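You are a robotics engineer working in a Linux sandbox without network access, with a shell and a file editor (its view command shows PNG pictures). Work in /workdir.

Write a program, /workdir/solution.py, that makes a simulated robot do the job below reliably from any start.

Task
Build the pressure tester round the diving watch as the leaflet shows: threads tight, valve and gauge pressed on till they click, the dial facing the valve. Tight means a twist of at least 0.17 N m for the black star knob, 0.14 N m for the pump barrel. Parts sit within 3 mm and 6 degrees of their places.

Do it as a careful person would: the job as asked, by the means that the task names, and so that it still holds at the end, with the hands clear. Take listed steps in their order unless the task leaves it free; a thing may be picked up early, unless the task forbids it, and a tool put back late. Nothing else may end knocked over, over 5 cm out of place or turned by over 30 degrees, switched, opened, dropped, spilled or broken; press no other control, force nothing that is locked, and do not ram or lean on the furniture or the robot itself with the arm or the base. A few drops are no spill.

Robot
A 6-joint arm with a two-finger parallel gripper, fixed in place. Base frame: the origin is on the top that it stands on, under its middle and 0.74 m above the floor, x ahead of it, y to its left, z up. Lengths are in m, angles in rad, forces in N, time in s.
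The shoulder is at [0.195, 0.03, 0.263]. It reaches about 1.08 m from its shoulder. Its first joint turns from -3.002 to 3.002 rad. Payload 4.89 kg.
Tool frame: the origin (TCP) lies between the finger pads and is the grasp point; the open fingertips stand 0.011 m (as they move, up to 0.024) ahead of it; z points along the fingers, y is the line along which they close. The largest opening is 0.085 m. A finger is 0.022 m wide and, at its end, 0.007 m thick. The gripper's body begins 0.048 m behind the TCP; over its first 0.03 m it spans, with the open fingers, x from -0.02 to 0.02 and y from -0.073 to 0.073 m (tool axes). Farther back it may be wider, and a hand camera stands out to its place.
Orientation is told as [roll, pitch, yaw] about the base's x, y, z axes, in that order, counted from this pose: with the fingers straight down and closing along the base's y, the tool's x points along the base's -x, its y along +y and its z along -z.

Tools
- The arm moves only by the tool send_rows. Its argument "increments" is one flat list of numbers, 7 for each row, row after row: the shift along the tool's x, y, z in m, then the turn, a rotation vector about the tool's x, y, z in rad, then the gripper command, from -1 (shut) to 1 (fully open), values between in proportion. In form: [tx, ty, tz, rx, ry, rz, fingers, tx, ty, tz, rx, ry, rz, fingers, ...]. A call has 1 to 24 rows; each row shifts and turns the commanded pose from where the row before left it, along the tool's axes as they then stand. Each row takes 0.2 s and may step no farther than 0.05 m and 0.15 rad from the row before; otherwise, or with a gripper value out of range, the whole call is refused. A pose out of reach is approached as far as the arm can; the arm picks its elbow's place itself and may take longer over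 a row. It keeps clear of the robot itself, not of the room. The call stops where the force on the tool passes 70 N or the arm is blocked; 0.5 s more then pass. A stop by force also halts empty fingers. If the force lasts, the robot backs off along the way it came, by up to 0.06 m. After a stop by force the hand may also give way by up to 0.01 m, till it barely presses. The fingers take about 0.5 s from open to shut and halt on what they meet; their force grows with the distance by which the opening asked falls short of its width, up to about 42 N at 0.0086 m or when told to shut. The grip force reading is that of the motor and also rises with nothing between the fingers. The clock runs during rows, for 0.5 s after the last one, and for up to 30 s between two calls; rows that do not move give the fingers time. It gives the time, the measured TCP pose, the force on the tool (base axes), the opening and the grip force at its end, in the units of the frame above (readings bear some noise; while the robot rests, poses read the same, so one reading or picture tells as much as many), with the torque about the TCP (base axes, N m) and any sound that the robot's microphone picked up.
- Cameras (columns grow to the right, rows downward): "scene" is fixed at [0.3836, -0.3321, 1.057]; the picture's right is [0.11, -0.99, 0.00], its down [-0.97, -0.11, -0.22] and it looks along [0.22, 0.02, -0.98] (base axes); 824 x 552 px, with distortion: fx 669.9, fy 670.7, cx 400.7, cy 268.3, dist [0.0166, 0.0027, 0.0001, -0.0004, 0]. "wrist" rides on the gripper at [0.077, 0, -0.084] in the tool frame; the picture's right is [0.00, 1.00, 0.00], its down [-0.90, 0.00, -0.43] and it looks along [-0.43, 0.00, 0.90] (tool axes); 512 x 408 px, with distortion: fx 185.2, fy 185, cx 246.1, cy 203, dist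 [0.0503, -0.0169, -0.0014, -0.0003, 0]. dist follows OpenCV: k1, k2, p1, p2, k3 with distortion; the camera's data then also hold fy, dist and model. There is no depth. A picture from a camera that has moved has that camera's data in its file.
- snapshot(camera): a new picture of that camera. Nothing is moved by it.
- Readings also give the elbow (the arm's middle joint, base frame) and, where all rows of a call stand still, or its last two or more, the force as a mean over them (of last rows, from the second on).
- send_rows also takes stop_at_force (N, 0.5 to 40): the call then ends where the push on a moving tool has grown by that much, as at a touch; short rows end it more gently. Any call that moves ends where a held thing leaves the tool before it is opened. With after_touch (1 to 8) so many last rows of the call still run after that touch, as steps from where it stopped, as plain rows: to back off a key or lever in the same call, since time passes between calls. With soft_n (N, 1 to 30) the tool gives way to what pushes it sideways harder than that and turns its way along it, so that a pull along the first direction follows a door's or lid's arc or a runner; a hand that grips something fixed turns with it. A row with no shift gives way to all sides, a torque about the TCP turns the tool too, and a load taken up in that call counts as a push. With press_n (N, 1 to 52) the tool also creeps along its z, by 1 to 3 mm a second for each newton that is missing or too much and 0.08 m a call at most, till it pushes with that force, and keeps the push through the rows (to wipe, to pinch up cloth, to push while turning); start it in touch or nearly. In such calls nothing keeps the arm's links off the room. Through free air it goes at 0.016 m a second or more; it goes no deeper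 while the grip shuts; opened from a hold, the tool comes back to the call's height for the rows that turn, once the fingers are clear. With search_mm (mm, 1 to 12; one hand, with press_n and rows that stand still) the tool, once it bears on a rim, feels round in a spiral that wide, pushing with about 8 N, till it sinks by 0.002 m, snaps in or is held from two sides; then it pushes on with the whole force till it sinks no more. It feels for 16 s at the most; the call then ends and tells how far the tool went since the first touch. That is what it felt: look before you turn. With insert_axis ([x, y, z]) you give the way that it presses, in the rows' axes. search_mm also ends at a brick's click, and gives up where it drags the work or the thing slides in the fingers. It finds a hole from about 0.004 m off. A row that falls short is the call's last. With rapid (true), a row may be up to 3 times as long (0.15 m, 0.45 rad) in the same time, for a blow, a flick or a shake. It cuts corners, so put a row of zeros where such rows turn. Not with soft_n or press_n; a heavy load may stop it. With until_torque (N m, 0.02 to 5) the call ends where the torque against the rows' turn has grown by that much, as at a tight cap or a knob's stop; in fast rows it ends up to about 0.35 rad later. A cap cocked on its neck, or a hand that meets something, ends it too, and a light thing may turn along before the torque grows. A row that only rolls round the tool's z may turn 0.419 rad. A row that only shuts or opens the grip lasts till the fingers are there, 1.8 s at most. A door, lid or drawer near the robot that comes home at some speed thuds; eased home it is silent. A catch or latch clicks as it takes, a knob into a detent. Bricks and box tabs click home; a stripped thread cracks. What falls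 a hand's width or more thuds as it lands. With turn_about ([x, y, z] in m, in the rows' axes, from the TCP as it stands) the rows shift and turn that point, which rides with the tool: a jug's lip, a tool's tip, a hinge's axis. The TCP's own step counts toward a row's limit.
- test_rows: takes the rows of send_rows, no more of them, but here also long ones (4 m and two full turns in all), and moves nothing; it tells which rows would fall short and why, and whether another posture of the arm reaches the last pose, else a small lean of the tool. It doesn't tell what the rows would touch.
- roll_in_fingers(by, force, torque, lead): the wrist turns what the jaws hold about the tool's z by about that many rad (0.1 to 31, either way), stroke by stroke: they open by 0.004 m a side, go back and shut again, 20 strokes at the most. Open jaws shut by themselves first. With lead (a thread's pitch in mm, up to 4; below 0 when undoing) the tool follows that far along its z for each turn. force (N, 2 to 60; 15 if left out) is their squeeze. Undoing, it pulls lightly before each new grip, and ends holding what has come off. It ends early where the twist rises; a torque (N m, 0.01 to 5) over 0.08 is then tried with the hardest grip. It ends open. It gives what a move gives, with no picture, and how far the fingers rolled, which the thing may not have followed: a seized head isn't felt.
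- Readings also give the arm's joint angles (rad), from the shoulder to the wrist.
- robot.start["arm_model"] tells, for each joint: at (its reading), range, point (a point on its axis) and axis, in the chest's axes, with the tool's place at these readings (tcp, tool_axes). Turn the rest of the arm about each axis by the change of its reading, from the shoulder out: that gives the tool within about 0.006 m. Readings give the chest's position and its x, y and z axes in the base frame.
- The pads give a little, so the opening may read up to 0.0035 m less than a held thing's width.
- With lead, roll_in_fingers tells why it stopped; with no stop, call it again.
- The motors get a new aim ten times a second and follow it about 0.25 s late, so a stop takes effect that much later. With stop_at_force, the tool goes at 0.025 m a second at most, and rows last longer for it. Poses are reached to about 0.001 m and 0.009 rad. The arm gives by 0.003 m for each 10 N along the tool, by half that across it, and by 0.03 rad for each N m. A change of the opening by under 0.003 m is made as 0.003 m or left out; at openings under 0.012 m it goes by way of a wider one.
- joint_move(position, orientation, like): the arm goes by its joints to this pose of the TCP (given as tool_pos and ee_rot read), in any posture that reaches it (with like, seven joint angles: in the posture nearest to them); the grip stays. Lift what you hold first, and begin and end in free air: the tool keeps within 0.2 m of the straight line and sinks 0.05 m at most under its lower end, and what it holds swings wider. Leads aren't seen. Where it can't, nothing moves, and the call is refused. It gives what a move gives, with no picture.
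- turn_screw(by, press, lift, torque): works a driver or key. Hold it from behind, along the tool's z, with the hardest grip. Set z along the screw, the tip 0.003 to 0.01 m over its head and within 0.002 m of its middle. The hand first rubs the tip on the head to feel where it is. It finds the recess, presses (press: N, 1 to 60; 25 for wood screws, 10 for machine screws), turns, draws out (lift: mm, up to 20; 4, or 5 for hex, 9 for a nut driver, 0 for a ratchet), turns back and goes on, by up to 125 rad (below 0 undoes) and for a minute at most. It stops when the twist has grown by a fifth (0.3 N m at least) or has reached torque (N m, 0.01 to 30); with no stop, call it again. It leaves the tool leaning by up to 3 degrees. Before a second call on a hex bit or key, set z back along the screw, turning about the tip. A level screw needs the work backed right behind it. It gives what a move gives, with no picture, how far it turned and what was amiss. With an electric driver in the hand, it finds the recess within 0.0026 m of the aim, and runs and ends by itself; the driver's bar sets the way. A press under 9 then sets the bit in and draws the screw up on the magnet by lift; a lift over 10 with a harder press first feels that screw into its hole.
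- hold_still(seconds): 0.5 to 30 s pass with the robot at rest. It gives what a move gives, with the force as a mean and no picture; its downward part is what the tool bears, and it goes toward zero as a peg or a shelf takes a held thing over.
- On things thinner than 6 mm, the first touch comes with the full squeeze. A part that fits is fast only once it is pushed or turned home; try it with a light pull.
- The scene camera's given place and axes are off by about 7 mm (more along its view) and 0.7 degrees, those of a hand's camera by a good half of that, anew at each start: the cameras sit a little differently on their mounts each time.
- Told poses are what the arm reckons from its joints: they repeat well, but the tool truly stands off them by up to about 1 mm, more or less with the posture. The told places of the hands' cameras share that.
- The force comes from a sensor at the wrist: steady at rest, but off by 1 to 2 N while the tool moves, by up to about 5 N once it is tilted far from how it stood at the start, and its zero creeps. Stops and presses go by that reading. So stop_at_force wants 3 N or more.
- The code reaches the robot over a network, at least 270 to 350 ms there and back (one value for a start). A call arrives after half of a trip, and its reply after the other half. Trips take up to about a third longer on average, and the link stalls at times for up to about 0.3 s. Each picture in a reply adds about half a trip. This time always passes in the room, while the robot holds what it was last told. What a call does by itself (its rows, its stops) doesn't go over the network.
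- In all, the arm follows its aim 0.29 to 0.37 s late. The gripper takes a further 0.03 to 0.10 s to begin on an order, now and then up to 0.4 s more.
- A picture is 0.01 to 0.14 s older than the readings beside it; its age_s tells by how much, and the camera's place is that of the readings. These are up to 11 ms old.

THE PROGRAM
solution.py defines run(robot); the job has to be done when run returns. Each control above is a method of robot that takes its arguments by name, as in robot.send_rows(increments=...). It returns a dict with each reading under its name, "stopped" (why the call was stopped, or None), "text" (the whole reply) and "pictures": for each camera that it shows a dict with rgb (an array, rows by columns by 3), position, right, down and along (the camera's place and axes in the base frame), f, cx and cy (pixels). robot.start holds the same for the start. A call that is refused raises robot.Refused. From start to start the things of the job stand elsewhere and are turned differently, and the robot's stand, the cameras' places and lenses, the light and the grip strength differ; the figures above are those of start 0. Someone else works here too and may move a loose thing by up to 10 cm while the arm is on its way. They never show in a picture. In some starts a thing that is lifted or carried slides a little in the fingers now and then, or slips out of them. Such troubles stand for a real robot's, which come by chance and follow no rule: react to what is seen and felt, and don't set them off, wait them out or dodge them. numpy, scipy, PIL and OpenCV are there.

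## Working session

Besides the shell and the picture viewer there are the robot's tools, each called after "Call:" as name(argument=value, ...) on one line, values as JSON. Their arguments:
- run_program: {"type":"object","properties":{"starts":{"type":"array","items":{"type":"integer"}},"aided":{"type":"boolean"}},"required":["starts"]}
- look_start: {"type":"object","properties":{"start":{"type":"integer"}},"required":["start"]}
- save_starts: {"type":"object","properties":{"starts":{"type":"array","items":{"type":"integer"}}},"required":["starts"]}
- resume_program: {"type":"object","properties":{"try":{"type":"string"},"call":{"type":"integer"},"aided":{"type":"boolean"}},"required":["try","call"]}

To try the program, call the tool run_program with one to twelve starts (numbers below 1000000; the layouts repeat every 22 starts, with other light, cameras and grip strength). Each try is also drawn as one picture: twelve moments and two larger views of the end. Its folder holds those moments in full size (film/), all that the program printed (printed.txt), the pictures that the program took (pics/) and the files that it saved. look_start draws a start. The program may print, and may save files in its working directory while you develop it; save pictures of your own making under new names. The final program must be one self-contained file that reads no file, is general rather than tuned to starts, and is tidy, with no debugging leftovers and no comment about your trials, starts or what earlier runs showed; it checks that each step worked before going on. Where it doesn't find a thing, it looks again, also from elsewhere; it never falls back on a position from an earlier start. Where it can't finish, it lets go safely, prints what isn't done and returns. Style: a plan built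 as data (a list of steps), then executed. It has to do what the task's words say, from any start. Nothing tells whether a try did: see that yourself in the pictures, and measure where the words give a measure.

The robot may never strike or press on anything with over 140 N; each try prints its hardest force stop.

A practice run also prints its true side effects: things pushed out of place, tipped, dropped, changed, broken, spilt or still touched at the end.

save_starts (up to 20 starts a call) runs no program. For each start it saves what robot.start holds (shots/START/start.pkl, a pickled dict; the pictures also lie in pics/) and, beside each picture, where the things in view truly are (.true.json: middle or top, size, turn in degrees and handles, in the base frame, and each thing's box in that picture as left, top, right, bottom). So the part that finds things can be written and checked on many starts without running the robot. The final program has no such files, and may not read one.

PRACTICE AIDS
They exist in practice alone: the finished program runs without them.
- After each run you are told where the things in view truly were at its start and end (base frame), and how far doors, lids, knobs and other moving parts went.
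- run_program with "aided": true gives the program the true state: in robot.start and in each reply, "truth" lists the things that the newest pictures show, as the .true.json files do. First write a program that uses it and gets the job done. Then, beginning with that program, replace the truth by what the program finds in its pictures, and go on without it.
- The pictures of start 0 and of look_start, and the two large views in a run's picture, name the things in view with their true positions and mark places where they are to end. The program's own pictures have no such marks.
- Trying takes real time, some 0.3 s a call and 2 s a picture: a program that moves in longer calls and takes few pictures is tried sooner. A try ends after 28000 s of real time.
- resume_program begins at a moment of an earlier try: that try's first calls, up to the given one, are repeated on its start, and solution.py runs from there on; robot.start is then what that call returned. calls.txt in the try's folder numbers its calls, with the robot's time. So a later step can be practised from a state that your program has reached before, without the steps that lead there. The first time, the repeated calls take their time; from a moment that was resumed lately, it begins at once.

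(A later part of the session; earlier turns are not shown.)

```bash
cd /workdir && cat src/00_head.py src/20_robot.py src/25_arm.py
```

```text
"""Builds the pressure tester round the diving watch, in the leaflet's order.

Every thing is modelled as a union of tubes and boxes. The same models serve to find the things in
the pictures, to choose grips and to keep the hand clear. Lengths are in m, but the tables of shapes
are in mm. Poses are 4 x 4 matrices in the robot's base frame.
"""
import heapq
import itertools
from dataclasses import dataclass, field, replace
from functools import cached_property, lru_cache

import cv2
import numpy as np
from scipy import ndimage
from scipy.linalg import block_diag
from scipy.spatial.transform import Rotation

MM = 0.001
DEG = np.pi / 180
X, Y, Z = np.eye(3)


class Trouble(Exception):
    """Something did not go as planned; the step may be tried again."""


class Lost(Trouble):
    """The held part has left the fingers."""


class Moved(Trouble):
    """The tester is not where it was."""


class NoWay(Trouble):
    """The arm cannot get to a pose."""


# ---------------------------------------------------------------- poses

def frame(rotation=np.eye(3), position=(0, 0, 0)):
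    rotation, position = np.asarray(rotation, float), np.asarray(position, float)
    pose = np.zeros(np.broadcast_shapes(rotation.shape[:-2], position.shape[:-1]) + (4, 4))
    pose[..., :3, :3], pose[..., :3, 3], pose[..., 3, 3] = rotation, position, 1
    return pose


def shift(position):
    return frame(position=position)


def turn(axis, angle):
    vector = np.asarray(angle, float)[..., None] * np.asarray(axis, float)
    return frame(Rotation.from_rotvec(vector.reshape(-1, 3)).as_matrix().reshape(vector.shape + (3,)))


def inverse(pose):
    rotation = np.swapaxes(pose[..., :3, :3], -1, -2)
    return frame(rotation, -(rotation @ pose[..., :3, 3:])[..., 0])


def apply(pose, points):
    return points @ np.swapaxes(pose[..., :3, :3], -1, -2) + pose[..., None, :3, 3]


def spot(pose, point):
    return pose[..., :3, :3] @ np.asarray(point, float) + pose[..., :3, 3]


def to_step(pose):
    """A pose as six numbers: its shift and its rotation vector."""
    return np.concatenate([pose[..., :3, 3], Rotation.from_matrix(pose[..., :3, :3]).as_rotvec()], -1)


def from_step(step):
    return frame(Rotation.from_rotvec(step[..., 3:]).as_matrix(), step[..., :3])


def norm(vectors):
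    return np.linalg.norm(vectors, axis=-1)


def unit(vectors):
    return vectors / np.maximum(norm(vectors), 1e-12)[..., None]


def angle_between(a, b):
    return np.arccos(np.clip((unit(a) * unit(b)).sum(-1), -1, 1))


def swing(a, b):
    """The least turn that takes direction a to direction b."""
    axis = np.cross(a, b)
    return turn(unit(axis) if norm(axis) > 1e-9 else X, angle_between(a, b))


def heading(pose):
    return np.arctan2(pose[1, 0], pose[0, 0])


def wrap(angle, period=2 * np.pi):
    return (angle + period / 2) % period - period / 2


def round_about(count):
    return np.arange(count) * 2 * np.pi / count


def along(start, end, count):
    """Poses on the straight way from start to end, both included."""
    share = np.linspace(0, 1, count)[:, None]
    turned = Rotation.from_rotvec(share * to_step(inverse(start) @ end)[3:]).as_matrix()
    return frame(start[:3, :3] @ turned, start[:3, 3] + share * (end[:3, 3] - start[:3, 3]))
# ---------------------------------------------------------------- the robot's shape

WIDEST = 0.085
SHOULDER = np.array([0.06, 0, 0.263])
UPPER_ARM, FOREARM, SIDESTEP, WRIST, HAND = 0.425, 0.392, 0.134, 0.1, 0.242
JOINT_LOW = np.array([-2.967, -1.658, 0.035, -1.152, 0.25, -3.054])
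JOINT_HIGH = np.array([2.967, 1.955, 2.862, 4.765, 2.89, 3.054])
DOWN = frame(np.diag([-1.0, 1, -1]))
ROBOT_PLATE = block(BLACK, (-130, 150), (-210, 130), (58, 102))
ROBOT_BODY = ROBOT_PLATE + tube(BLACK, 30, 0, 1500, x=-89, y=-171)
ROBOT_COLUMN = tube(BLACK, 84, 60, 310, x=60)
CAMERA_MOUNT = shift((0.07685, 0, -0.0844)) @ turn(Y, -25.5 * DEG) @ turn(Z, 90 * DEG)
CAMERA_HOUSING = (bar(BLACK, (88.5, 0, -114), (77, 0, -90), Y, 38, 28)
                  + bar(BLACK, (36, 0, -126), (74, 0, -108), Y, 20, 14))


def fingertip(opening):
    """How far the fingertips stand ahead of the TCP."""
    return min(np.sqrt(0.05715 ** 2 - (opening / 2 - 0.0049) ** 2) - 0.0320, 0.0246)


@lru_cache(None)
def gripper_shape(opening_mm):
    half, tip = opening_mm / 2, fingertip(opening_mm * MM) / MM
    knee = (0, np.interp(opening_mm, (0, 60, 85), (57, 66, 67.5)), np.interp(opening_mm, (0, 60, 85), (-64, -82, -89)))
    ankle = (0, half + 26, tip - 50)
    finger = union([block(BLACK, (-11, 11), (half, half + 7), (tip - 37.5, tip)),
                    block(BLACK, (-8, 8), (half + 7, half + 14), (tip - 42, tip - 6)),
                    block(BLACK, (-13.5, 13.5), (half + 1, half + 34), (tip - 56, tip - 41)),
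                    bar(BLACK, (0, 12.7, -80), (0, half + 7.5, tip - 43), X, 38, 14),
                    bar(BLACK, ankle, knee, X, 27, 17),
                    bar(BLACK, (0, 30, -84), np.add(knee, (0, 7, 0)), X, 25, 20)])
    return union([copies(finger, (0, np.pi)), block(BLACK, (-15, 15), (-44, 44), (-106, -68)),
                  block(BLACK, (-15, 15), (-28, 28), (-68, -49)), tube(BLACK, 38.5, -200, -106),
                  block(BLACK, (-56, -31), (-17, 17), (-123, -86))])


def gripper(opening):
    return gripper_shape(int(round(np.clip(opening, 0, WIDEST) / MM)))


@lru_cache(None)
def hand_shape_points(opening_mm, fine):
    solid = gripper_shape(opening_mm) + CAMERA_HOUSING
    points = np.concatenate([solid[[0, 1, 6, 7]].skin(3 * MM), solid.skin(6 * MM)]) if fine else solid.skin(24 * MM)
    return points[np.unique(np.round(points / (2 * MM)), axis=0, return_index=True)[1]]


def hand_points(opening, fine=False):
    return hand_shape_points(int(round(np.clip(opening, 0, WIDEST) / MM)), fine)


def links(joints):
    """The tool's poses, and the arm's corners from the shoulder to the wrist, for rows of joint angles."""
    pan, lift, bend, pitch, yaw, roll = np.atleast_2d(joints).T[..., None]
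    out = np.cos(pan) * X + np.sin(pan) * Y
    side = np.cross(Z, out)
    elbow = SHOULDER + UPPER_ARM * (np.sin(lift) * out + np.cos(lift) * Z)
    first = elbow + FOREARM * (np.sin(lift + bend) * out + np.cos(lift + bend) * Z)
    droop = lift + bend - pitch
    ahead = np.cos(droop) * out - np.sin(droop) * Z
    second = first + SIDESTEP * side
    third = second + WRIST * ahead
    z = np.cos(yaw) * side - np.sin(yaw) * np.cross(ahead, side)
    x = -ahead * np.cos(roll) - np.cross(z, ahead) * np.sin(roll)
    corners = (SHOULDER + 0.135 * side, elbow + 0.135 * side, elbow + 0.019 * side, first + 0.019 * side, first, second, third)
    return frame(np.stack([x, np.cross(z, x), z], -1), third + HAND * z), corners


def joints_for(poses):
    """Joint angles for tool poses, in the posture that the arm starts in; NaN where there are none."""
    poses = poses.reshape(-1, 4, 4)
    x, z = poses[:, :3, 0], poses[:, :3, 2]
    wrist = poses[:, :3, 3] - HAND * z - SHOULDER
    with np.errstate(invalid="ignore"):
        pan = np.arctan2(wrist[:, 1], wrist[:, 0]) - np.arcsin(SIDESTEP / np.hypot(wrist[:, 0], wrist[:, 1]))
        out = np.cos(pan)[:, None] * X + np.sin(pan)[:, None] * Y
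        yaw = np.arccos((z * np.cross(Z, out)).sum(1))
        droop = np.arctan2(-(z * out).sum(1), -z[:, 2])
        ahead = np.cos(droop)[:, None] * out - np.sin(droop)[:, None] * Z
        far, high = (wrist * out).sum(1) - WRIST * np.cos(droop), wrist[:, 2] + WRIST * np.sin(droop)
        bend = np.arccos((far ** 2 + high ** 2 - UPPER_ARM ** 2 - FOREARM ** 2) / (2 * UPPER_ARM * FOREARM))
        lift = np.arctan2(far, high) - np.arctan2(FOREARM * np.sin(bend), UPPER_ARM + FOREARM * np.cos(bend))
        pitch = wrap(lift + bend - droop - 1.8) + 1.8
        roll = np.arctan2(-(np.cross(z, ahead) * x).sum(1), -(ahead * x).sum(1))
    return np.stack([pan, lift, bend, pitch, yaw, roll], 1)


ARM_LINKS = ((0, 1, 8, 0.080), (2, 3, 12, 0.070), (4, 5, 4, 0.066), (5, 6, 3, 0.057))
HAND_BALLS = np.array([(0, s * 68, z, 24) for s in (1, -1) for z in (-89, -65, -42)]
                      + [(0, s * 47, z, 15) for s in (1, -1) for z in (-20, 5)]
                      + [(83, 0, -102, 24), (-43, 0, -104, 26)] + [(0, 0, z, 45) for z in (-85, -130, -180, -230)]) * MM


def arm_balls(corners):
    """Balls that cover the arm's links: their middles and their radii."""
    middles = [corners[a] + (corners[b] - corners[a]) * share for a, b, count, _ in ARM_LINKS
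               for share in np.linspace(0, 1, count)]
    return np.stack(middles, 1), np.concatenate([[radius] * count for _, _, count, radius in ARM_LINKS])


def arm_shape(joints):
    """A rough solid round the arm and the hand."""
    poses, corners = links(joints)
    middles, radii = arm_balls(corners)
    balls = zip(np.vstack([middles[0], apply(poses[0], HAND_BALLS[:, :3])]), np.append(radii, HAND_BALLS[:, 3]) / MM)
    return union(tube(BLACK, radius, -0.8 * radius, 0.8 * radius).at(shift(middle)) for middle, radius in balls)


def off_line(points, start, end):
    line, offset = (end - start)[:, None], points - start[:, None]
    return norm(offset - np.clip((offset * line).sum(-1) / (line * line).sum(-1), 0, 1)[..., None] * line)


def arm_room(joints, world, cap=0.03):
    """The least gap that the arm keeps from the robot itself and from the world; -1 beyond its joints' ranges."""
    room = np.full(len(joints), -1.0)
    slack = np.minimum(joints - JOINT_LOW, JOINT_HIGH - joints)
    valid = np.all(slack > 0.03, 1) & (joints[:, 2] > 0.2)
    if valid.any():
        poses, corners = links(joints[valid])
        arm, arm_radii = arm_balls(corners)
        balls = np.concatenate([arm, apply(poses, HAND_BALLS[:, :3])], 1)
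        radii = np.concatenate([arm_radii, HAND_BALLS[:, 3]])
        outer, hand = slice(20, None), slice(len(arm_radii), None)
        gaps = [ROBOT_BODY.distance(balls, 0.12) - radii,
                ROBOT_COLUMN.distance(balls[:, 10:], 0.12) - radii[10:],
                off_line(balls[:, outer], corners[0], corners[1]) - 0.074 - radii[outer],
                off_line(balls[:, hand], corners[2], corners[3]) - 0.052 - radii[hand],
                world.distance(arm[:, 7:], 0.12) - arm_radii[7:] - 0.005]
        room[valid] = np.minimum(np.concatenate(gaps, 1).min(1), cap)
    return room


def room_for(points, poses, world, cap):
    """The least gap between points that ride on the tool and the world, for each of the tool's poses."""
    poses = poses.reshape(-1, 4, 4)
    batch = max(1, 150000 // len(points))
    gaps = [world.distance(apply(poses[i:i + batch], points), cap).min(1) for i in range(0, len(poses), batch)]
    return np.concatenate(gaps) if gaps else np.zeros(0)
# ---------------------------------------------------------------- moving the arm

GIVE = np.array([0.00015, 0.00015, 0.0003])
FAST, CARRY, SLOW = 0.045, 0.016, 0.008
ABOVE_ALL, ROOMY = 0.105, 0.025
NEUTRAL_JOINTS = np.array([[pan, lift, bend, lift + bend, np.pi / 2, 0] for pan in np.arange(-1.7, 1.7, 0.45)
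                           for lift, bend in ((0.15, 1.7), (0.45, 1.35))])


class Arm:
    """Sends motions and keeps the latest readings."""

    def __init__(self, robot):
        self.robot = robot
        self.asked = WIDEST
        self.rest_force = np.zeros(3)
        self.offset = np.zeros(3)
        self.clicks = 0
        self.carry()
        self.note(robot.start)

    def carry(self, solid=Solid(), in_hand=np.eye(4)):
        """Notes what rides in the fingers."""
        self.held = solid.at(in_hand)
        self.carried = apply(in_hand, solid.skin(8 * MM)) if len(solid) else np.zeros((0, 3))

    def points(self, fine=False):
        return np.concatenate([hand_points(self.opening, fine), self.carried])

    def note(self, reply):
        self.reply = reply
        self.pose = frame(Rotation.from_euler("xyz", reply["ee_rot"]).as_matrix(), reply["tool_pos"] + self.offset) @ DOWN
        self.joints = np.delete(reply["joint angles"], 2)
        self.opening = reply["opening"]
        self.grip_force = reply["gripper_force"]
        self.force = np.array(reply.get("mean force", reply["wrist_force"]))
        self.twist = -self.pose[:3, 2] @ reply["torque"]
        self.clicks += any(sound in str(reply.get("heard")) for sound in ("click", "snap"))
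        return reply

    def agree_with(self, tool):
        """Draws the readings toward the tool's place as the hand's camera tells it."""
        change = 0.3 * np.clip(tool[:3, 3] - self.pose[:3, 3], -MM, MM)
        self.offset, self.pose = self.offset + change, shift(change) @ self.pose

    @property
    def load(self):
        """The force on the tool, less what it read when last in free air."""
        return self.force - self.rest_force

    @property
    def aim(self):
        """The commanded pose, which lies beyond the measured one by what the arm gives under load."""
        if norm(self.load) < 3:
            return self.pose
        return self.pose @ shift(-GIVE * (self.pose[:3, :3].T @ self.load))

    def tare(self):
        self.rest_force = self.force

    def rows(self, steps):
        fingers = np.full((len(steps), 1), np.clip(2 * self.asked / WIDEST - 1, -1, 1))
        return np.hstack([steps, fingers]).ravel().tolist()

    def send(self, steps, **options):
        """Runs rows, and says whether a force or twist stopped them."""
        for first in range(0, len(steps), 24):
            try:
                reply = self.note(self.robot.send_rows(increments=self.rows(steps[first:first + 24]), **options))
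            except self.robot.Refused as refusal:
                raise Trouble(f"a move was refused: {refusal}")
            if len(self.held) and ("left the tool" in str(reply["stopped"]) or self.grip_force < 1 or self.opening < 0.002):
                raise Lost("the part slipped out of the fingers")
            if reply["stopped"]:
                return True
            if any(key.startswith("out of reach") for key in reply):
                raise Trouble("a pose was out of reach")
        return False

    def wait(self, rows=1, **options):
        return self.send(np.zeros((rows, 6)), **options)

    def grip(self, opening, steps=np.zeros((0, 6)), **options):
        """Opens or shuts the fingers, and then runs rows."""
        self.asked = float(np.clip(opening, 0, WIDEST))
        return self.send(np.vstack([np.zeros(6), steps]), **options)

    def open_wide(self, world):
        """Opens the empty fingers fully, first rising as far as that needs."""
        if self.asked < WIDEST and not len(self.held):
            poses = shift(np.outer((0, 0.02, 0.04, 0.07, 0.1, 0.14), Z)) @ self.pose
            self.line(poses[np.argmax(room_for(hand_points(WIDEST), poses, world, 0.015))], 0.03)
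            self.grip(WIDEST)

    def steps_to(self, goal, pace):
        start = self.aim
        size = max(norm(goal[:3, 3] - start[:3, 3]) / pace, norm(to_step(inverse(start) @ goal)[3:]) / min(0.14, 8 * pace))
        poses = along(start, goal, int(size) + 2)
        return to_step(inverse(poses[:-1]) @ poses[1:])

    def line(self, goal, pace=SLOW, **options):
        return self.send(self.steps_to(goal, pace), **options)

    def push(self, force):
        """Pushes straight down with about that force, allowing for the way in which the arm gives."""
        return self.line(self.pose @ shift(GIVE * (self.pose[:3, :3].T @ (-Z * force))), 0.002)

    def settle(self, goal, within=0.4 * MM):
        """Takes out what is left between the measured pose and the goal."""
        for _ in range(3):
            error = to_step(inverse(self.pose) @ goal)
            if norm(error[:3]) < within and norm(error[3:]) < 10 * within:
                return
            self.send(np.vstack([self.steps_to(goal, SLOW), np.zeros(6)]))

    def accepts(self, poses):
        """Whether the robot itself finds this way within reach."""
        poses = np.concatenate([self.pose[None], poses])
        poses = poses[np.unique(np.linspace(0, len(poses) - 1, 25).round().astype(int))]
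        try:
            reply = self.robot.test_rows(increments=self.rows(to_step(inverse(poses[:-1]) @ poses[1:])))
        except self.robot.Refused:
            return False
        return "would fall short" not in reply

    def follow(self, poses, pace):
        """Runs through closely spaced poses, easing in and out."""
        poses = np.concatenate([self.aim[None], poses])
        steps = to_step(inverse(poses[:-1]) @ poses[1:])
        length = np.concatenate([[0], np.cumsum(np.maximum(norm(steps[:, :3]) / pace, norm(steps[:, 3:]) / (0.05 + 1.9 * pace)) + 1e-6)])
        strides = np.ones(int(length[-1]) + 3)
        strides[[0, -2, -1]] = 0.5, 0.6, 0.2
        marks = np.interp(np.cumsum(strides) / strides.sum() * length[-1], length, np.arange(len(poses)))
        index = np.minimum(marks.astype(int), len(steps) - 1)
        stops = np.concatenate([poses[:1], poses[index] @ from_step(steps[index] * (marks - index)[:, None])])
        if self.send(to_step(inverse(stops[:-1]) @ stops[1:])):
            raise Trouble("the arm met something on its way")


def joint_way(start, end):
    return np.linspace(start, end, int(np.abs((end - start) * (1.6, 1.6, 1.2, 0.8, 0.8, 0.35)).max() / 0.04) + 2)


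def find_way(start, goal, points, world, barred, narrows):
    """A clear way for the arm and for points that ride on the tool, or None.

    Between its ends it keeps above all parts. For the length of the narrows it may stay as tight as its ends are.
    """
    ends = np.stack([start, goal])
    poses = links(ends)[0]
    lifts = [shift(Z * height) @ poses for height in (0.04, 0.09, 0.15, 0.22)]
    backs = [poses @ shift(-Z * depth) for depth in (0.05, 0.12)]
    neutral = np.concatenate([NEUTRAL_JOINTS + np.eye(6)[5] * roll for roll in ends[:, 5]])
    nodes = np.concatenate([joints_for(np.concatenate(lifts + backs)), neutral])
    nodes = np.concatenate([ends, nodes[arm_room(nodes, world) > 0.008]])
    spare = 0.008
    end_room, end_arm_room = room_for(points, poses, world, ROOMY), arm_room(ends, world, spare)
    end_height = apply(poses, points)[..., 2].min(1)

    def is_clear(a, b):
        way = joint_way(nodes[a], nodes[b])
        tool = links(way)[0]
        off_end = np.maximum(norm(tool[:, None, :3, 3] - poses[:, :3, 3]) - narrows, 0)
        aside = norm(tool[:, None, :2, 3] - poses[:, :2, 3])
        if np.any(apply(tool, points)[..., 2].min(1) < np.minimum(ABOVE_ALL, (end_height + aside).min(1) - 0.04)):
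            return False
        if np.any(arm_room(way, world) < np.minimum(spare, (end_arm_room - 0.004 + 0.05 * off_end).min(1))):
            return False
        need = np.minimum(ROOMY, (end_room - 0.002 + 0.1 * off_end).min(1))
        return np.all(room_for(points, tool, world, 2 * ROOMY) >= need)

    cost = norm((nodes[:, None] - nodes) * (1.5, 1.5, 1, 0.5, 0.5, 0.3)) + 0.15
    queue, done = [(0, 0, (0,))], set()
    while queue:
        _, spent, route = heapq.heappop(queue)
        node = route[-1]
        if node in done or route[-2:] in barred or (len(route) > 1 and not is_clear(*route[-2:])):
            continue
        if node == 1:
            return route, np.concatenate([joint_way(nodes[a], nodes[b])[1:] for a, b in zip(route, route[1:])])
        done.add(node)
        for other in set(range(len(nodes))) - done:
            total = spent + cost[node, other]
            heapq.heappush(queue, (total + (other != 1) * cost[other, 1], total, route + (other,)))
    return None


def travel(arm, goal, world):
    """Takes the tool through free air to a pose."""
    ends, barred = joints_for(np.stack([arm.pose, goal])), set()
    for _ in range(0 if np.isnan(ends).any() else 4):
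        way = find_way(*ends, arm.points(), world, barred, 0) or find_way(*ends, arm.points(), world, barred, 0.12)
        if way is None:
            break
        route, joints = way
        poses = links(joints)[0]
        if arm_room(joints, Solid()).min() > 0.02 or arm.accepts(poses):
            arm.follow(poses, CARRY if len(arm.held) else FAST)
            arm.tare()
            return
        barred.add(route[-2:] if len(barred) % 2 == 0 else route[:2])
    raise NoWay("no clear way for the arm")
```

```bash
cd /workdir && cat src/30_parts.py src/40_view.py
```

```text
# ---------------------------------------------------------------- the things' shapes
# A part's z is the axis along which it goes on, and its origin is the middle of its lower end.

ROD_CIRCLE, ROD_ANGLES = 46, np.array([90, 210, 330]) * DEG
PLATE_TOP, STUD_X, VALVE_Y = 22, 98.1, -25.7

BASE = union([block(BLUE, (-64, 124.5), (-61.3, 56.5), (1, 22)),
              tube(METAL, 25.1, 22, 31, bore=4.2), tube(BLACK, 4.2, 22, 22.5),
              tube(METAL, 11.8, 22, 25.4, x=STUD_X), tube(METAL, 5, 25.4, 33.4, x=STUD_X),
              copies(tube(STEEL, 2.7, 22, 133, x=ROD_CIRCLE) + tube(METAL, 4.8, 22, 25.6, x=ROD_CIRCLE), ROD_ANGLES)])
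RING = tube(BLACK, 30, 1.5, 3.5, bore=25.2)
STAND = union([tube(BLACK, 4, 0, 9), tube(BLACK, 8.6, 9, 12), tube(BLACK, 6, 12, 33), tube(BLACK, 18, 33, 38.3)])
WATCH = union([tube(METAL, 14.2, 0, 3.5), tube(METAL, 16.7, 3.5, 10), tube(BLACK, 16.7, 10, 12.8, bore=13.9),
               tube(DIAL, 13.9, 10, 12.5), block(METAL, (-1.8, 1.8), (-20, -16.5), (4.7, 8.3)),
               copies(union([block(METAL, (13, 20), (8.5, 10.7), (3.5, 8)), block(METAL, (13, 20), (-10.7, -8.5), (3.5, 8)),
                             block(METAL, (18.3, 19.7), (-8.5, 8.5), (4, 5.4))]), (0, np.pi))])
CYLINDER = tube(GLASS, 29.5, 0, 79.5, bore=26.5) + tube(RIM, 29.5, 79.5, 80, bore=26.5)
LIP_SEAL = tube(ORANGE, 24.3, 0, 5.8, bore=19.9) + tube(ORANGE, 29.9, 5.8, 12, bore=19.9)
LID = union([tube(METAL, 34, 0, 9), tube(METAL, 11.9, 9, 25), tube(BRASS, 3.5, 25, 34),
             tube(BRASS, 5.4, 9, 12, y=VALVE_Y), tube(BRASS, 2.9, 12, 19.5, y=VALVE_Y),
             copies(block(METAL, (28, ROD_CIRCLE - 3), (-10.1, 10.1), (0, 9))
                    + tube(METAL, 10.1, 0, 9, bore=2.9, x=ROD_CIRCLE), ROD_ANGLES)])
KNOB = union([tube(BRASS, 7, 0, 6, bore=2.8), tube(BLACK, 10.8, 6, 16.2, bore=3),
              copies(tube(BLACK, 4.2, 6, 16.2, x=8.3), round_about(6))])
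VALVE = tube(BRASS, 5.7, 0, 14) + tube(RED, 6.6, 14, 24.5)
GAUGE = tube(BRASS, 7.8, 0, 21, bore=4.5) + union([tube(BLACK, 24.8, -9, 7.5), tube(METAL, 24.8, 7.5, 9.5, bore=22),
                                                   tube(WHITE, 22, 7.5, 9)]).at(shift(43.9 * MM * Z) @ turn(X, np.pi / 2))
BARREL = union([tube(BRASS, 11.7, 0, 13, bore=5), tube(BRASS, 10.9, 13, 77.7, bore=8.5), tube(BRASS, 12.7, 77.7, 92, bore=8.5)])
PLUNGER = union([tube(WHITE, 7.5, 0, 12.5), tube(WHITE, 6, 12.5, 17), tube(STEEL, 2.9, 17, 62.7), tube(BLACK, 6.9, 62.7, 68),
                 tube(BLACK, 9.1, 68, 75.8), tube(RED, 13.9, 75.8, 87), tube(RED, 11.4, 87, 90)])

SEAL_BOARD = union([block(WOOD, (-96, 96), (-139.7, 139.7), (0, 8)), tube(WOOD, 18, 8, 15, bore=15, x=-53.5, y=-5.5),
                    tube(WOOD, 8.2, 8, 19, bore=4.5, x=41.5, y=-11.3)]
                   + [block(WOOD, (-96, -18), (y - 3, y + 3), (8, 16)) for y in (-82.8, -107)])
PUMP_BOARD = union([block(WOOD, (-96, 96), (-139.7, 139.7), (0, 8)), tube(WOOD, 17, 8, 17.5, x=-12.2, y=-80),
                    tube(WOOD, 11, 8, 44, bore=8.5, x=46.5, y=96.5)]
                   + [tube(WOOD, 3.2, 8, 17, x=x, y=y) for x, y in ((-55, 25), (-55.5, 103), (58, 10))])
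KNOB_BOARD = block(WOOD, (-90, 90), (-29.7, 29.7), (0, 8))
GEAR_BOARD = block(WOOD, (-88, 88), (-139, 139), (0, 8))
GEARS = union([block(BRASS, (18, 84), (-130, 130), (8, 62))]
              + [tube(BRASS, radius, 8, 45, x=-47, y=y) + tube(BRASS, 8, 45, 62, x=-47, y=y)
                 for y, radius in ((-98, 32), (-18, 23), (48, 18), (102, 17))])
LEAFLET = block(WHITE, (-211, 211), (0, 303), (-4, 0)).at(turn(X, 60 * DEG))
LEAFLET_FOOT = (block(WHITE, (-210, 210), (3, 96), (-1, 0)) + block(BLUE, (67, 174), (14, 82), (0, 0.4))).at(turn(X, 60 * DEG))


def tilts(direction, *degrees):
    """A direction, and others all round it at the given angles."""
    rings = [turn(Z, round_about(int(round(np.sin(angle * DEG) * 24)))) @ turn(Y, angle * DEG) for angle in degrees]
    return np.concatenate([swing(Z, direction) @ ring for ring in [np.eye(4)[None]] + rings])[:, :3, 2]


ANY_WAY_UP = turn(Y, np.arange(0, 181, 15) * DEG)[:, :3, 2]
UPRIGHT = Z[None]


@dataclass(eq=False)
class Kind:
    """A sort of thing: its shape, which of its directions may point up, and the heights on which it may rest."""
    name: str
    solid: Solid
    ups: np.ndarray
    folds: int = 0
    floors: tuple = (0, 8, PLATE_TOP)
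    turns: int = 24
    grain: float = 4 * MM
    faintness: float = 0

    @cached_property
    def tumbled(self):
        """The same sort of thing, lying any way up."""
        if self.folds == 1:
            return replace(self, ups=np.vstack([tilts(Z, 16, 32, 50, 70, 90), tilts(-Z, 16, 32, 50, 70)]))
        return replace(self, ups=ANY_WAY_UP[:7] if self in (ring, cylinder) else ANY_WAY_UP)


base = Kind("tester base", BASE, UPRIGHT, 1, (0,), 48, 8 * MM)
leaflet = Kind("leaflet", LEAFLET_FOOT, UPRIGHT, 1, (0,), 90, 12 * MM)
seal_board = Kind("seal board", SEAL_BOARD, UPRIGHT, 1, (0,), 72, 8 * MM)
pump_board = Kind("pump board", PUMP_BOARD, UPRIGHT, 1, (0,), 72, 8 * MM)
knob_board = Kind("knob board", KNOB_BOARD, UPRIGHT, 1, (0,), 72, 8 * MM)
gear_board = Kind("gear board", GEAR_BOARD, UPRIGHT, 1, (0,), 72, 8 * MM)
ring = Kind("black seal ring", RING, ANY_WAY_UP[:3], floors=(0, 8, 16, PLATE_TOP, 24))
stand = Kind("watch stand", STAND, ANY_WAY_UP)
watch = Kind("diving watch", WATCH, np.vstack([tilts(Z, 16, 32), tilts(-Z, 20)]), 1)
cylinder = Kind("clear cylinder", CYLINDER, ANY_WAY_UP[[0, 1, 5, 6]], faintness=0.1)
lip_seal = Kind("orange lip seal", LIP_SEAL, ANY_WAY_UP[[0, 1, 2, 10, 11, 12]])
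lid = Kind("chamber lid", LID, tilts(Z, 14), 1, turns=36)
knob = Kind("black star knob", KNOB, ANY_WAY_UP, 6)
valve = Kind("red bleed valve", VALVE, ANY_WAY_UP)
gauge = Kind("pressure gauge", GAUGE, np.vstack([tilts(Y, 16), tilts(-Y, 16), tilts(Z, 16), [X, -X]]), 1)
barrel = Kind("pump barrel", BARREL, ANY_WAY_UP[[0, 5, 6, 7, 12]], turns=36)
plunger = Kind("pump plunger", PLUNGER, ANY_WAY_UP[[0, 5, 6, 7, 12]], turns=36, faintness=0.06)

# Once in place, the ring is mirrored in the boss, and of the cylinder only the rim stands out against the base.
LOOKS_IN_PLACE = {ring: replace(ring, solid=tube(BLACK, 30, 1.5, 3.5)),
                  cylinder: replace(cylinder, solid=tube(RIM, 29.5, 79.5, 80), faintness=0.17)}
# ---------------------------------------------------------------- pictures

# Shades of each colour: log(red / green), log(blue / green) and log brightness, then the spread of each.
SHADES = [(MAT, -.14, -.18, .1, .02, .02, .25), (MAT, -.13, -.19, -.4, .03, .03, .3),
          (WOOD, .17, -.27, .1, .025, .035, .25), (WOOD, .2, -.32, -.5, .04, .06, .35),
          (NOTHING, -.06, -.21, 0, .035, .02, .3), (NOTHING, .02, -.235, 0, .035, .022, .3), (NOTHING, .09, -.255, 0, .035, .025, .3),
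          (BLUE, -.19, .23, -.15, .06, .05, .25), (BLUE, -.16, .13, -.7, .06, .07, .3), (BLUE, -.1, .13, .15, .04, .04, .15),
          (BLACK, .02, -.01, -.95, .045, .05, .3), (BLACK, .02, 0, -.45, .03, .035, .2),
          (BLACK, .09, -.12, -.65, .04, .05, .2), (BLACK, -.05, -.08, -.65, .035, .04, .2),
          (METAL, .01, 0, .25, .03, .035, .3), (METAL, .02, -.03, -.3, .06, .06, .3),
          (BRASS, .22, -.64, -.25, .08, .08, .35), (BRASS, .1, -.45, .2, .05, .11, .25), (BRASS, .03, -.15, .5, .03, .1, .1),
          (RED, .85, -.1, -.45, .14, .07, .35), (RED, .55, -.12, -.3, .15, .06, .4),
          (ORANGE, .61, -.38, -.2, .05, .04, .25), (ORANGE, .6, -.37, -.9, .08, .07, .3),
          (GLASS, -.19, -.13, -.1, .025, .025, .2), (GLASS, -.1, -.125, -.1, .035, .028, .2),
          (GLASS, -.02, -.145, -.1, .035, .028, .2), (GLASS, .06, -.18, -.1, .035, .025, .2),
          (RIM, -.135, -.096, 0, .025, .022, .15), (RIM, -.054, -.04, .1, .035, .03, .2),
          (RIM, -.01, -.105, 0, .035, .022, .15), (RIM, .07, -.155, 0, .028, .022, .15),
          (DIAL, -.13, .15, -.5, .07, .07, .35), (DIAL, -.03, .04, .1, .04, .04, .35),
          (STEEL, -.03, -.02, -.2, .12, .14, .35),
          (WHITE, .03, -.04, .4, .03, .04, .25), (WHITE, .04, -.08, -.05, .05, .05, .25)]
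SHADE_LOW, SHADE_STEP, SHADE_COUNT = np.array([-.6, -1.1, -2]), np.array([.02, .02, .1]), (90, 90, 28)
MAT_COLOUR = np.array([0.85, 1, 0.81])
WHITE_LEVEL = 25000


@lru_cache(None)
def likeness_table():
    """For every shade, how well it fits each colour: from -1 to 1, stored as 0 to 200."""
    axes = [low + step * (np.arange(count) + 0.5) for low, step, count in zip(SHADE_LOW, SHADE_STEP, SHADE_COUNT)]
    density, count = np.zeros((len(COLOURS) + 1,) + SHADE_COUNT, np.float32), np.zeros(len(COLOURS) + 1, np.float32)
    for colour, *numbers in SHADES:
        bells = [np.exp(-0.5 * ((axis - mean) / width) ** 2) / width for axis, mean, width in zip(axes, numbers, numbers[3:])]
        density[colour] += np.einsum("i,j,k->ijk", *bells)
        count[colour] += 1
    density = density.reshape(len(count), -1).T / count
    share = np.full(len(count), 0.03, np.float32)
    share[[MAT, WOOD, NOTHING, RIM]] = 0.12, 0.12, 0.12, 0
    odds = np.log((density[:, :-1] + 1) / (density @ share + 1.5)[:, None])
    return np.round(np.clip(odds, -2, 2) * 50 + 100).astype(np.uint8)


def shade_index(samples):
    logs = np.log(samples.astype(np.float32) / WHITE_LEVEL + 0.15)
    shades = (logs[..., 0] - logs[..., 1], logs[..., 2] - logs[..., 1], logs.mean(-1))
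    return np.ravel_multi_index([((s - low) / step).astype(int) for s, low, step in zip(shades, SHADE_LOW, SHADE_STEP)],
                                SHADE_COUNT, mode="clip")


def likeness(samples, colours):
    return likeness_table()[shade_index(samples), colours] / 100 - 1


class Camera:
    """What is learnt about a camera on the way: how it truly sits on its mount, and how it shows the mat."""

    def __init__(self):
        self.error = np.eye(4)
        self.mat = np.array([140.0, 165, 135])


class View:
    """A picture, freed of distortion and colour cast, and the pose from which it was taken."""

    def __init__(self, picture, camera, tool=None, opening=WIDEST, held=Solid()):
        self.camera, self.tool, self.opening, self.held = camera, tool, opening, held
        self.focal, self.middle = picture["f"], np.array([picture["cx"], picture["cy"]])
        lens = np.array([[self.focal, 0, self.middle[0]], [0, picture["fy"], self.middle[1]], [0, 0, 1]])
        ideal = np.array([[self.focal, 0, self.middle[0]], [0, self.focal, self.middle[1]], [0, 0, 1]])
        self.size = picture["rgb"].shape[1::-1]
        maps = cv2.initUndistortRectifyMap(lens, np.array(picture["dist"], float), None, ideal, self.size, cv2.CV_32FC1)
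        self.filled = ((maps[0] > 1) & (maps[0] < self.size[0] - 2) & (maps[1] > 1) & (maps[1] < self.size[1] - 2))[::2, ::2]
        image = cv2.GaussianBlur(picture["rgb"].astype(np.float32), (0, 0), 0.6)
        some = image[::3, ::3].reshape(-1, 3)
        green = some[(some[:, 1] > 1.07 * some[:, [0, 2]].max(1)) & (some[:, 1] > 90)]
        if len(green) > 0.03 * len(some):
            camera.mat = np.median(green, 0)
        image = cv2.remap(image, *maps, cv2.INTER_CUBIC) * (WHITE_LEVEL * MAT_COLOUR / camera.mat)
        self.image = np.clip(image, 0, 65535).astype(np.uint16)
        axes = np.stack([picture["right"], picture["down"], picture["along"]], 1)
        self.told = frame(Rotation.from_matrix(axes).as_matrix(), picture["position"])
        self.depths = {}

    @property
    def pose(self):
        return self.told @ self.camera.error

    @property
    def eye(self):
        return self.pose[:3, 3]

    def project(self, points):
        """The pixels and depths of points."""
        local = (points - self.eye) @ self.pose[:3, :3]
        return self.focal * local[..., :2] / np.maximum(local[..., 2:], 1e-3) + self.middle, local[..., 2]

    def rays(self, pixels):
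        flat = (pixels - self.middle) / self.focal
        return np.concatenate([flat, np.ones_like(flat[..., :1])], -1) @ self.pose[:3, :3].T

    def grid(self):
        """Every second pixel."""
        return np.stack(np.meshgrid(*map(np.arange, self.filled.shape[::-1])), -1) * 2 + 0.5

    def free_depths(self):
        """How far the camera sees, at the grid's pixels, before the robot or what it holds gets in the way."""
        key = (self.held, tuple(np.round(self.camera.error[:3, 3] / MM)))
        if key not in self.depths:
            robot = ROBOT_PLATE if self.tool is None else ROBOT_PLATE + (gripper(self.opening) + self.held).at(self.tool)
            depths = np.where(self.filled, np.minimum(robot.cast(self.eye, self.rays(self.grid()))[0], 9), 0)
            self.depths = {key: ndimage.minimum_filter(depths, 3, mode="constant")}
        return self.depths[key]

    def free_depth(self, pixels):
        index = np.clip(pixels // 2, 0, np.array(self.filled.shape[::-1]) - 1).astype(int)
        return self.free_depths()[index[..., 1], index[..., 0]]

    def sees(self, points):
        pixels, depth = self.project(points)
        return (depth > 0.02) & (depth < self.free_depth(pixels))

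    def sample(self, pixels):
        return cv2.remap(self.image, pixels.astype(np.float32), None, cv2.INTER_LINEAR).astype(np.float32)


# ---------------------------------------------------------------- fitting shapes to pictures

@dataclass
class Match:
    """How the edges of a shape lie against those in a picture."""
    points: np.ndarray
    pieces: np.ndarray
    slopes: np.ndarray
    offsets: np.ndarray
    weights: np.ndarray
    clear: np.ndarray


def match_edges(view, solid, pose, reach, others=Solid()):
    """Looks for the solid's edges in the picture, up to reach pixels from where they are expected."""
    eye = spot(inverse(pose), view.eye)
    points, ways, pieces = solid.outline(eye, solid.spacing)
    seen = view.sees(apply(pose, points))
    points, ways, pieces = points[seen], ways[seen], pieces[seen]
    around = others.between(view.eye, pose[:3, 3], solid.extent).at(inverse(pose))
    scene = solid + around[around.colours != GLASS]
    seen = scene[scene.colours != GLASS].cast(eye, points - eye)[0] > 1 - 0.8 * MM / norm(points - eye)
    points, ways, pieces = points[seen], ways[seen], pieces[seen]
    if not len(points):
        return None
    to_camera = inverse(view.pose) @ pose
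    local, ways = apply(to_camera, points), ways @ to_camera[:3, :3].T
    flat = local[:, :2] / local[:, 2:]
    ahead = ways[:, :2] - flat * ways[:, 2:]
    across = unit(ahead)[:, ::-1] * (1, -1)
    slopes = np.hstack([across, -(across * flat).sum(1, keepdims=True)]) * view.focal / local[:, 2:]
    steps = np.arange(-2 * reach - 3, 2 * reach + 4) / 2
    pixels = (view.focal * flat + view.middle)[:, None] + steps[:, None] * across[:, None]
    profile = sum(view.sample(pixels + side * unit(ahead)[:, None]) for side in (-1, 0, 1)) / 3

    change = (profile[:, 2:] - profile[:, :-2]) / WHITE_LEVEL
    grey = change.mean(-1, keepdims=True)
    contrast = norm(grey + (change - grey) * np.where(np.isin(solid.colours[pieces], (GLASS, RIM)), 4, 2)[:, None, None])
    before, here, after = contrast[:, 1:-3], contrast[:, 2:-2], contrast[:, 3:-1]

    beside = view.rays(pixels[:, 2 * reach + 3 + np.array([-2, 2])]) @ pose[:3, :3]
    first, second = solid.colour_of(solid.cast(eye, beside)[1]).T
    agreement = 1
    for own, other, side in ((first, second, profile[:, :-6]), (second, first, profile[:, 6:])):
        fits = np.where((own == NOTHING)[:, None], 0.4 - 0.6 * likeness(side, other[:, None]), likeness(side, own[:, None]))
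        agreement = agreement * np.clip(0.65 + 0.55 * fits, 0.15, 1)

    strength = np.where((here > before) & (here >= after), here ** 2 / (here ** 2 + 0.06 ** 2), 0) * agreement
    steps = steps[3:-3]
    best = np.arange(len(points)), (strength * here ** 0.3 * np.exp(-0.7 * (steps / reach) ** 2)).argmax(1)
    offsets = steps[best[1]] + 0.25 * (after - before)[best] / np.maximum((2 * here - before - after)[best], 1e-6)
    clear = np.minimum(norm(ahead) * 1.5, 1) * np.where(first == second, 0.25, 1)
    return Match(points, pieces, slopes, np.where(strength[best] > 0, offsets, 0), strength[best] * clear, clear)


def spread_of(shift_mm, turn_deg):
    """The information matrix for a pose that is known to so much along and about its axes."""
    return np.diag(np.concatenate([np.broadcast_to(shift_mm, 3) * MM, np.broadcast_to(turn_deg, 3) * DEG]) ** -2.0)


LOOSE = spread_of(5, 8)
MOUNT = spread_of(4, 0.5)


def fit(views, solid, pose, reaches=(5, 4, 3, 2, 2), known=LOOSE, others=Solid(), camera=None):
    """The pose at which the solid's edges fit the pictures best. A camera's mount is corrected with it."""
    prior = pose
    for reach in reaches:
        rows, offsets, weights = [np.zeros((0, 12))], [np.zeros(0)], [np.zeros(0)]
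        for view in views:
            match = match_edges(view, solid, pose, reach, others)
            if match:
                to_camera = inverse(view.pose) @ pose
                own = match.slopes @ to_camera[:3, :3]
                mount = -np.hstack([match.slopes, np.cross(apply(to_camera, match.points), match.slopes)])
                rows.append(np.hstack([own, np.cross(match.points, own), mount * (view.camera is camera)]))
                offsets.append(match.offsets)
                weights.append(match.weights)
        rows, offsets, weights = np.concatenate(rows), np.concatenate(offsets), np.concatenate(weights)
        held = block_diag(known, MOUNT)
        pull = -held @ np.concatenate([to_step(inverse(prior) @ pose), to_step(camera.error if camera else np.eye(4))])
        step = np.zeros(12)
        for width in np.array([1.5, 0.9, 0.6, 0.45]) * reach:
            trust = weights / (1 + ((offsets - rows @ step) / width) ** 2) ** 2
            step = np.linalg.solve((rows.T * trust) @ rows + held, rows.T @ (trust * offsets) + pull)
        pose = pose @ from_step(step[:6])
        if camera:
            camera.error = camera.error @ from_step(step[6:])
    return pose


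def edge_score(views, solid, pose, others=Solid()):
    """The share of the solid's edges that the pictures show where they should be."""
    matches = [match for match in (match_edges(view, solid, pose, 2, others) for view in views) if match]
    found = sum((match.weights * np.exp(-match.offsets ** 2)).sum() for match in matches)
    return found / (sum(match.clear.sum() for match in matches) + 5)


def colour_score(views, solid, pose, others=Solid()):
    """How well the pictures show the solid's colours inside its outline, and others just outside: -1 to 1."""
    placed, inside, outside = solid.at(pose), [], []
    for view in views:
        pixels = view.project(apply(pose, solid.edges(solid.spacing)[0]))[0]
        low, high = np.maximum(pixels.min(0) - 5, 0), np.minimum(pixels.max(0) + 5, view.size)
        if np.any(high - low < 8):
            continue
        stride = max(1, np.sqrt(np.prod(high - low)) / 45)
        grid = np.stack(np.meshgrid(*[np.arange(a, b, stride) for a, b in zip(low, high)]), -1)
        rays = view.rays(grid)
        depth, piece = placed.cast(view.eye, rays)
        if np.all(piece == NOTHING):
            continue
        gap, nearest = ndimage.distance_transform_edt(piece == NOTHING, return_indices=True)
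        around = others.between(view.eye, pose[:3, 3], solid.extent)
        cover = np.minimum(around[around.colours != GLASS].cast(view.eye, rays)[0], view.free_depth(grid))
        seen = depth[tuple(nearest)] < cover + 2 * MM
        fits = likeness(view.sample(grid), solid.colours[piece[tuple(nearest)]])
        inside.extend(fits[seen & (gap == 0)])
        outside.extend(-fits[seen & (gap * stride > 1.5) & (gap <= max(1.5, 4 / stride))])
    return 0.65 * np.sum(inside) / (len(inside) + 20) + 0.35 * np.sum(outside) / (len(outside) + 20)


def score(views, solid, pose, others=Solid()):
    return (edge_score(views, solid, pose, others) + colour_score(views, solid, pose, others)) / 2
```

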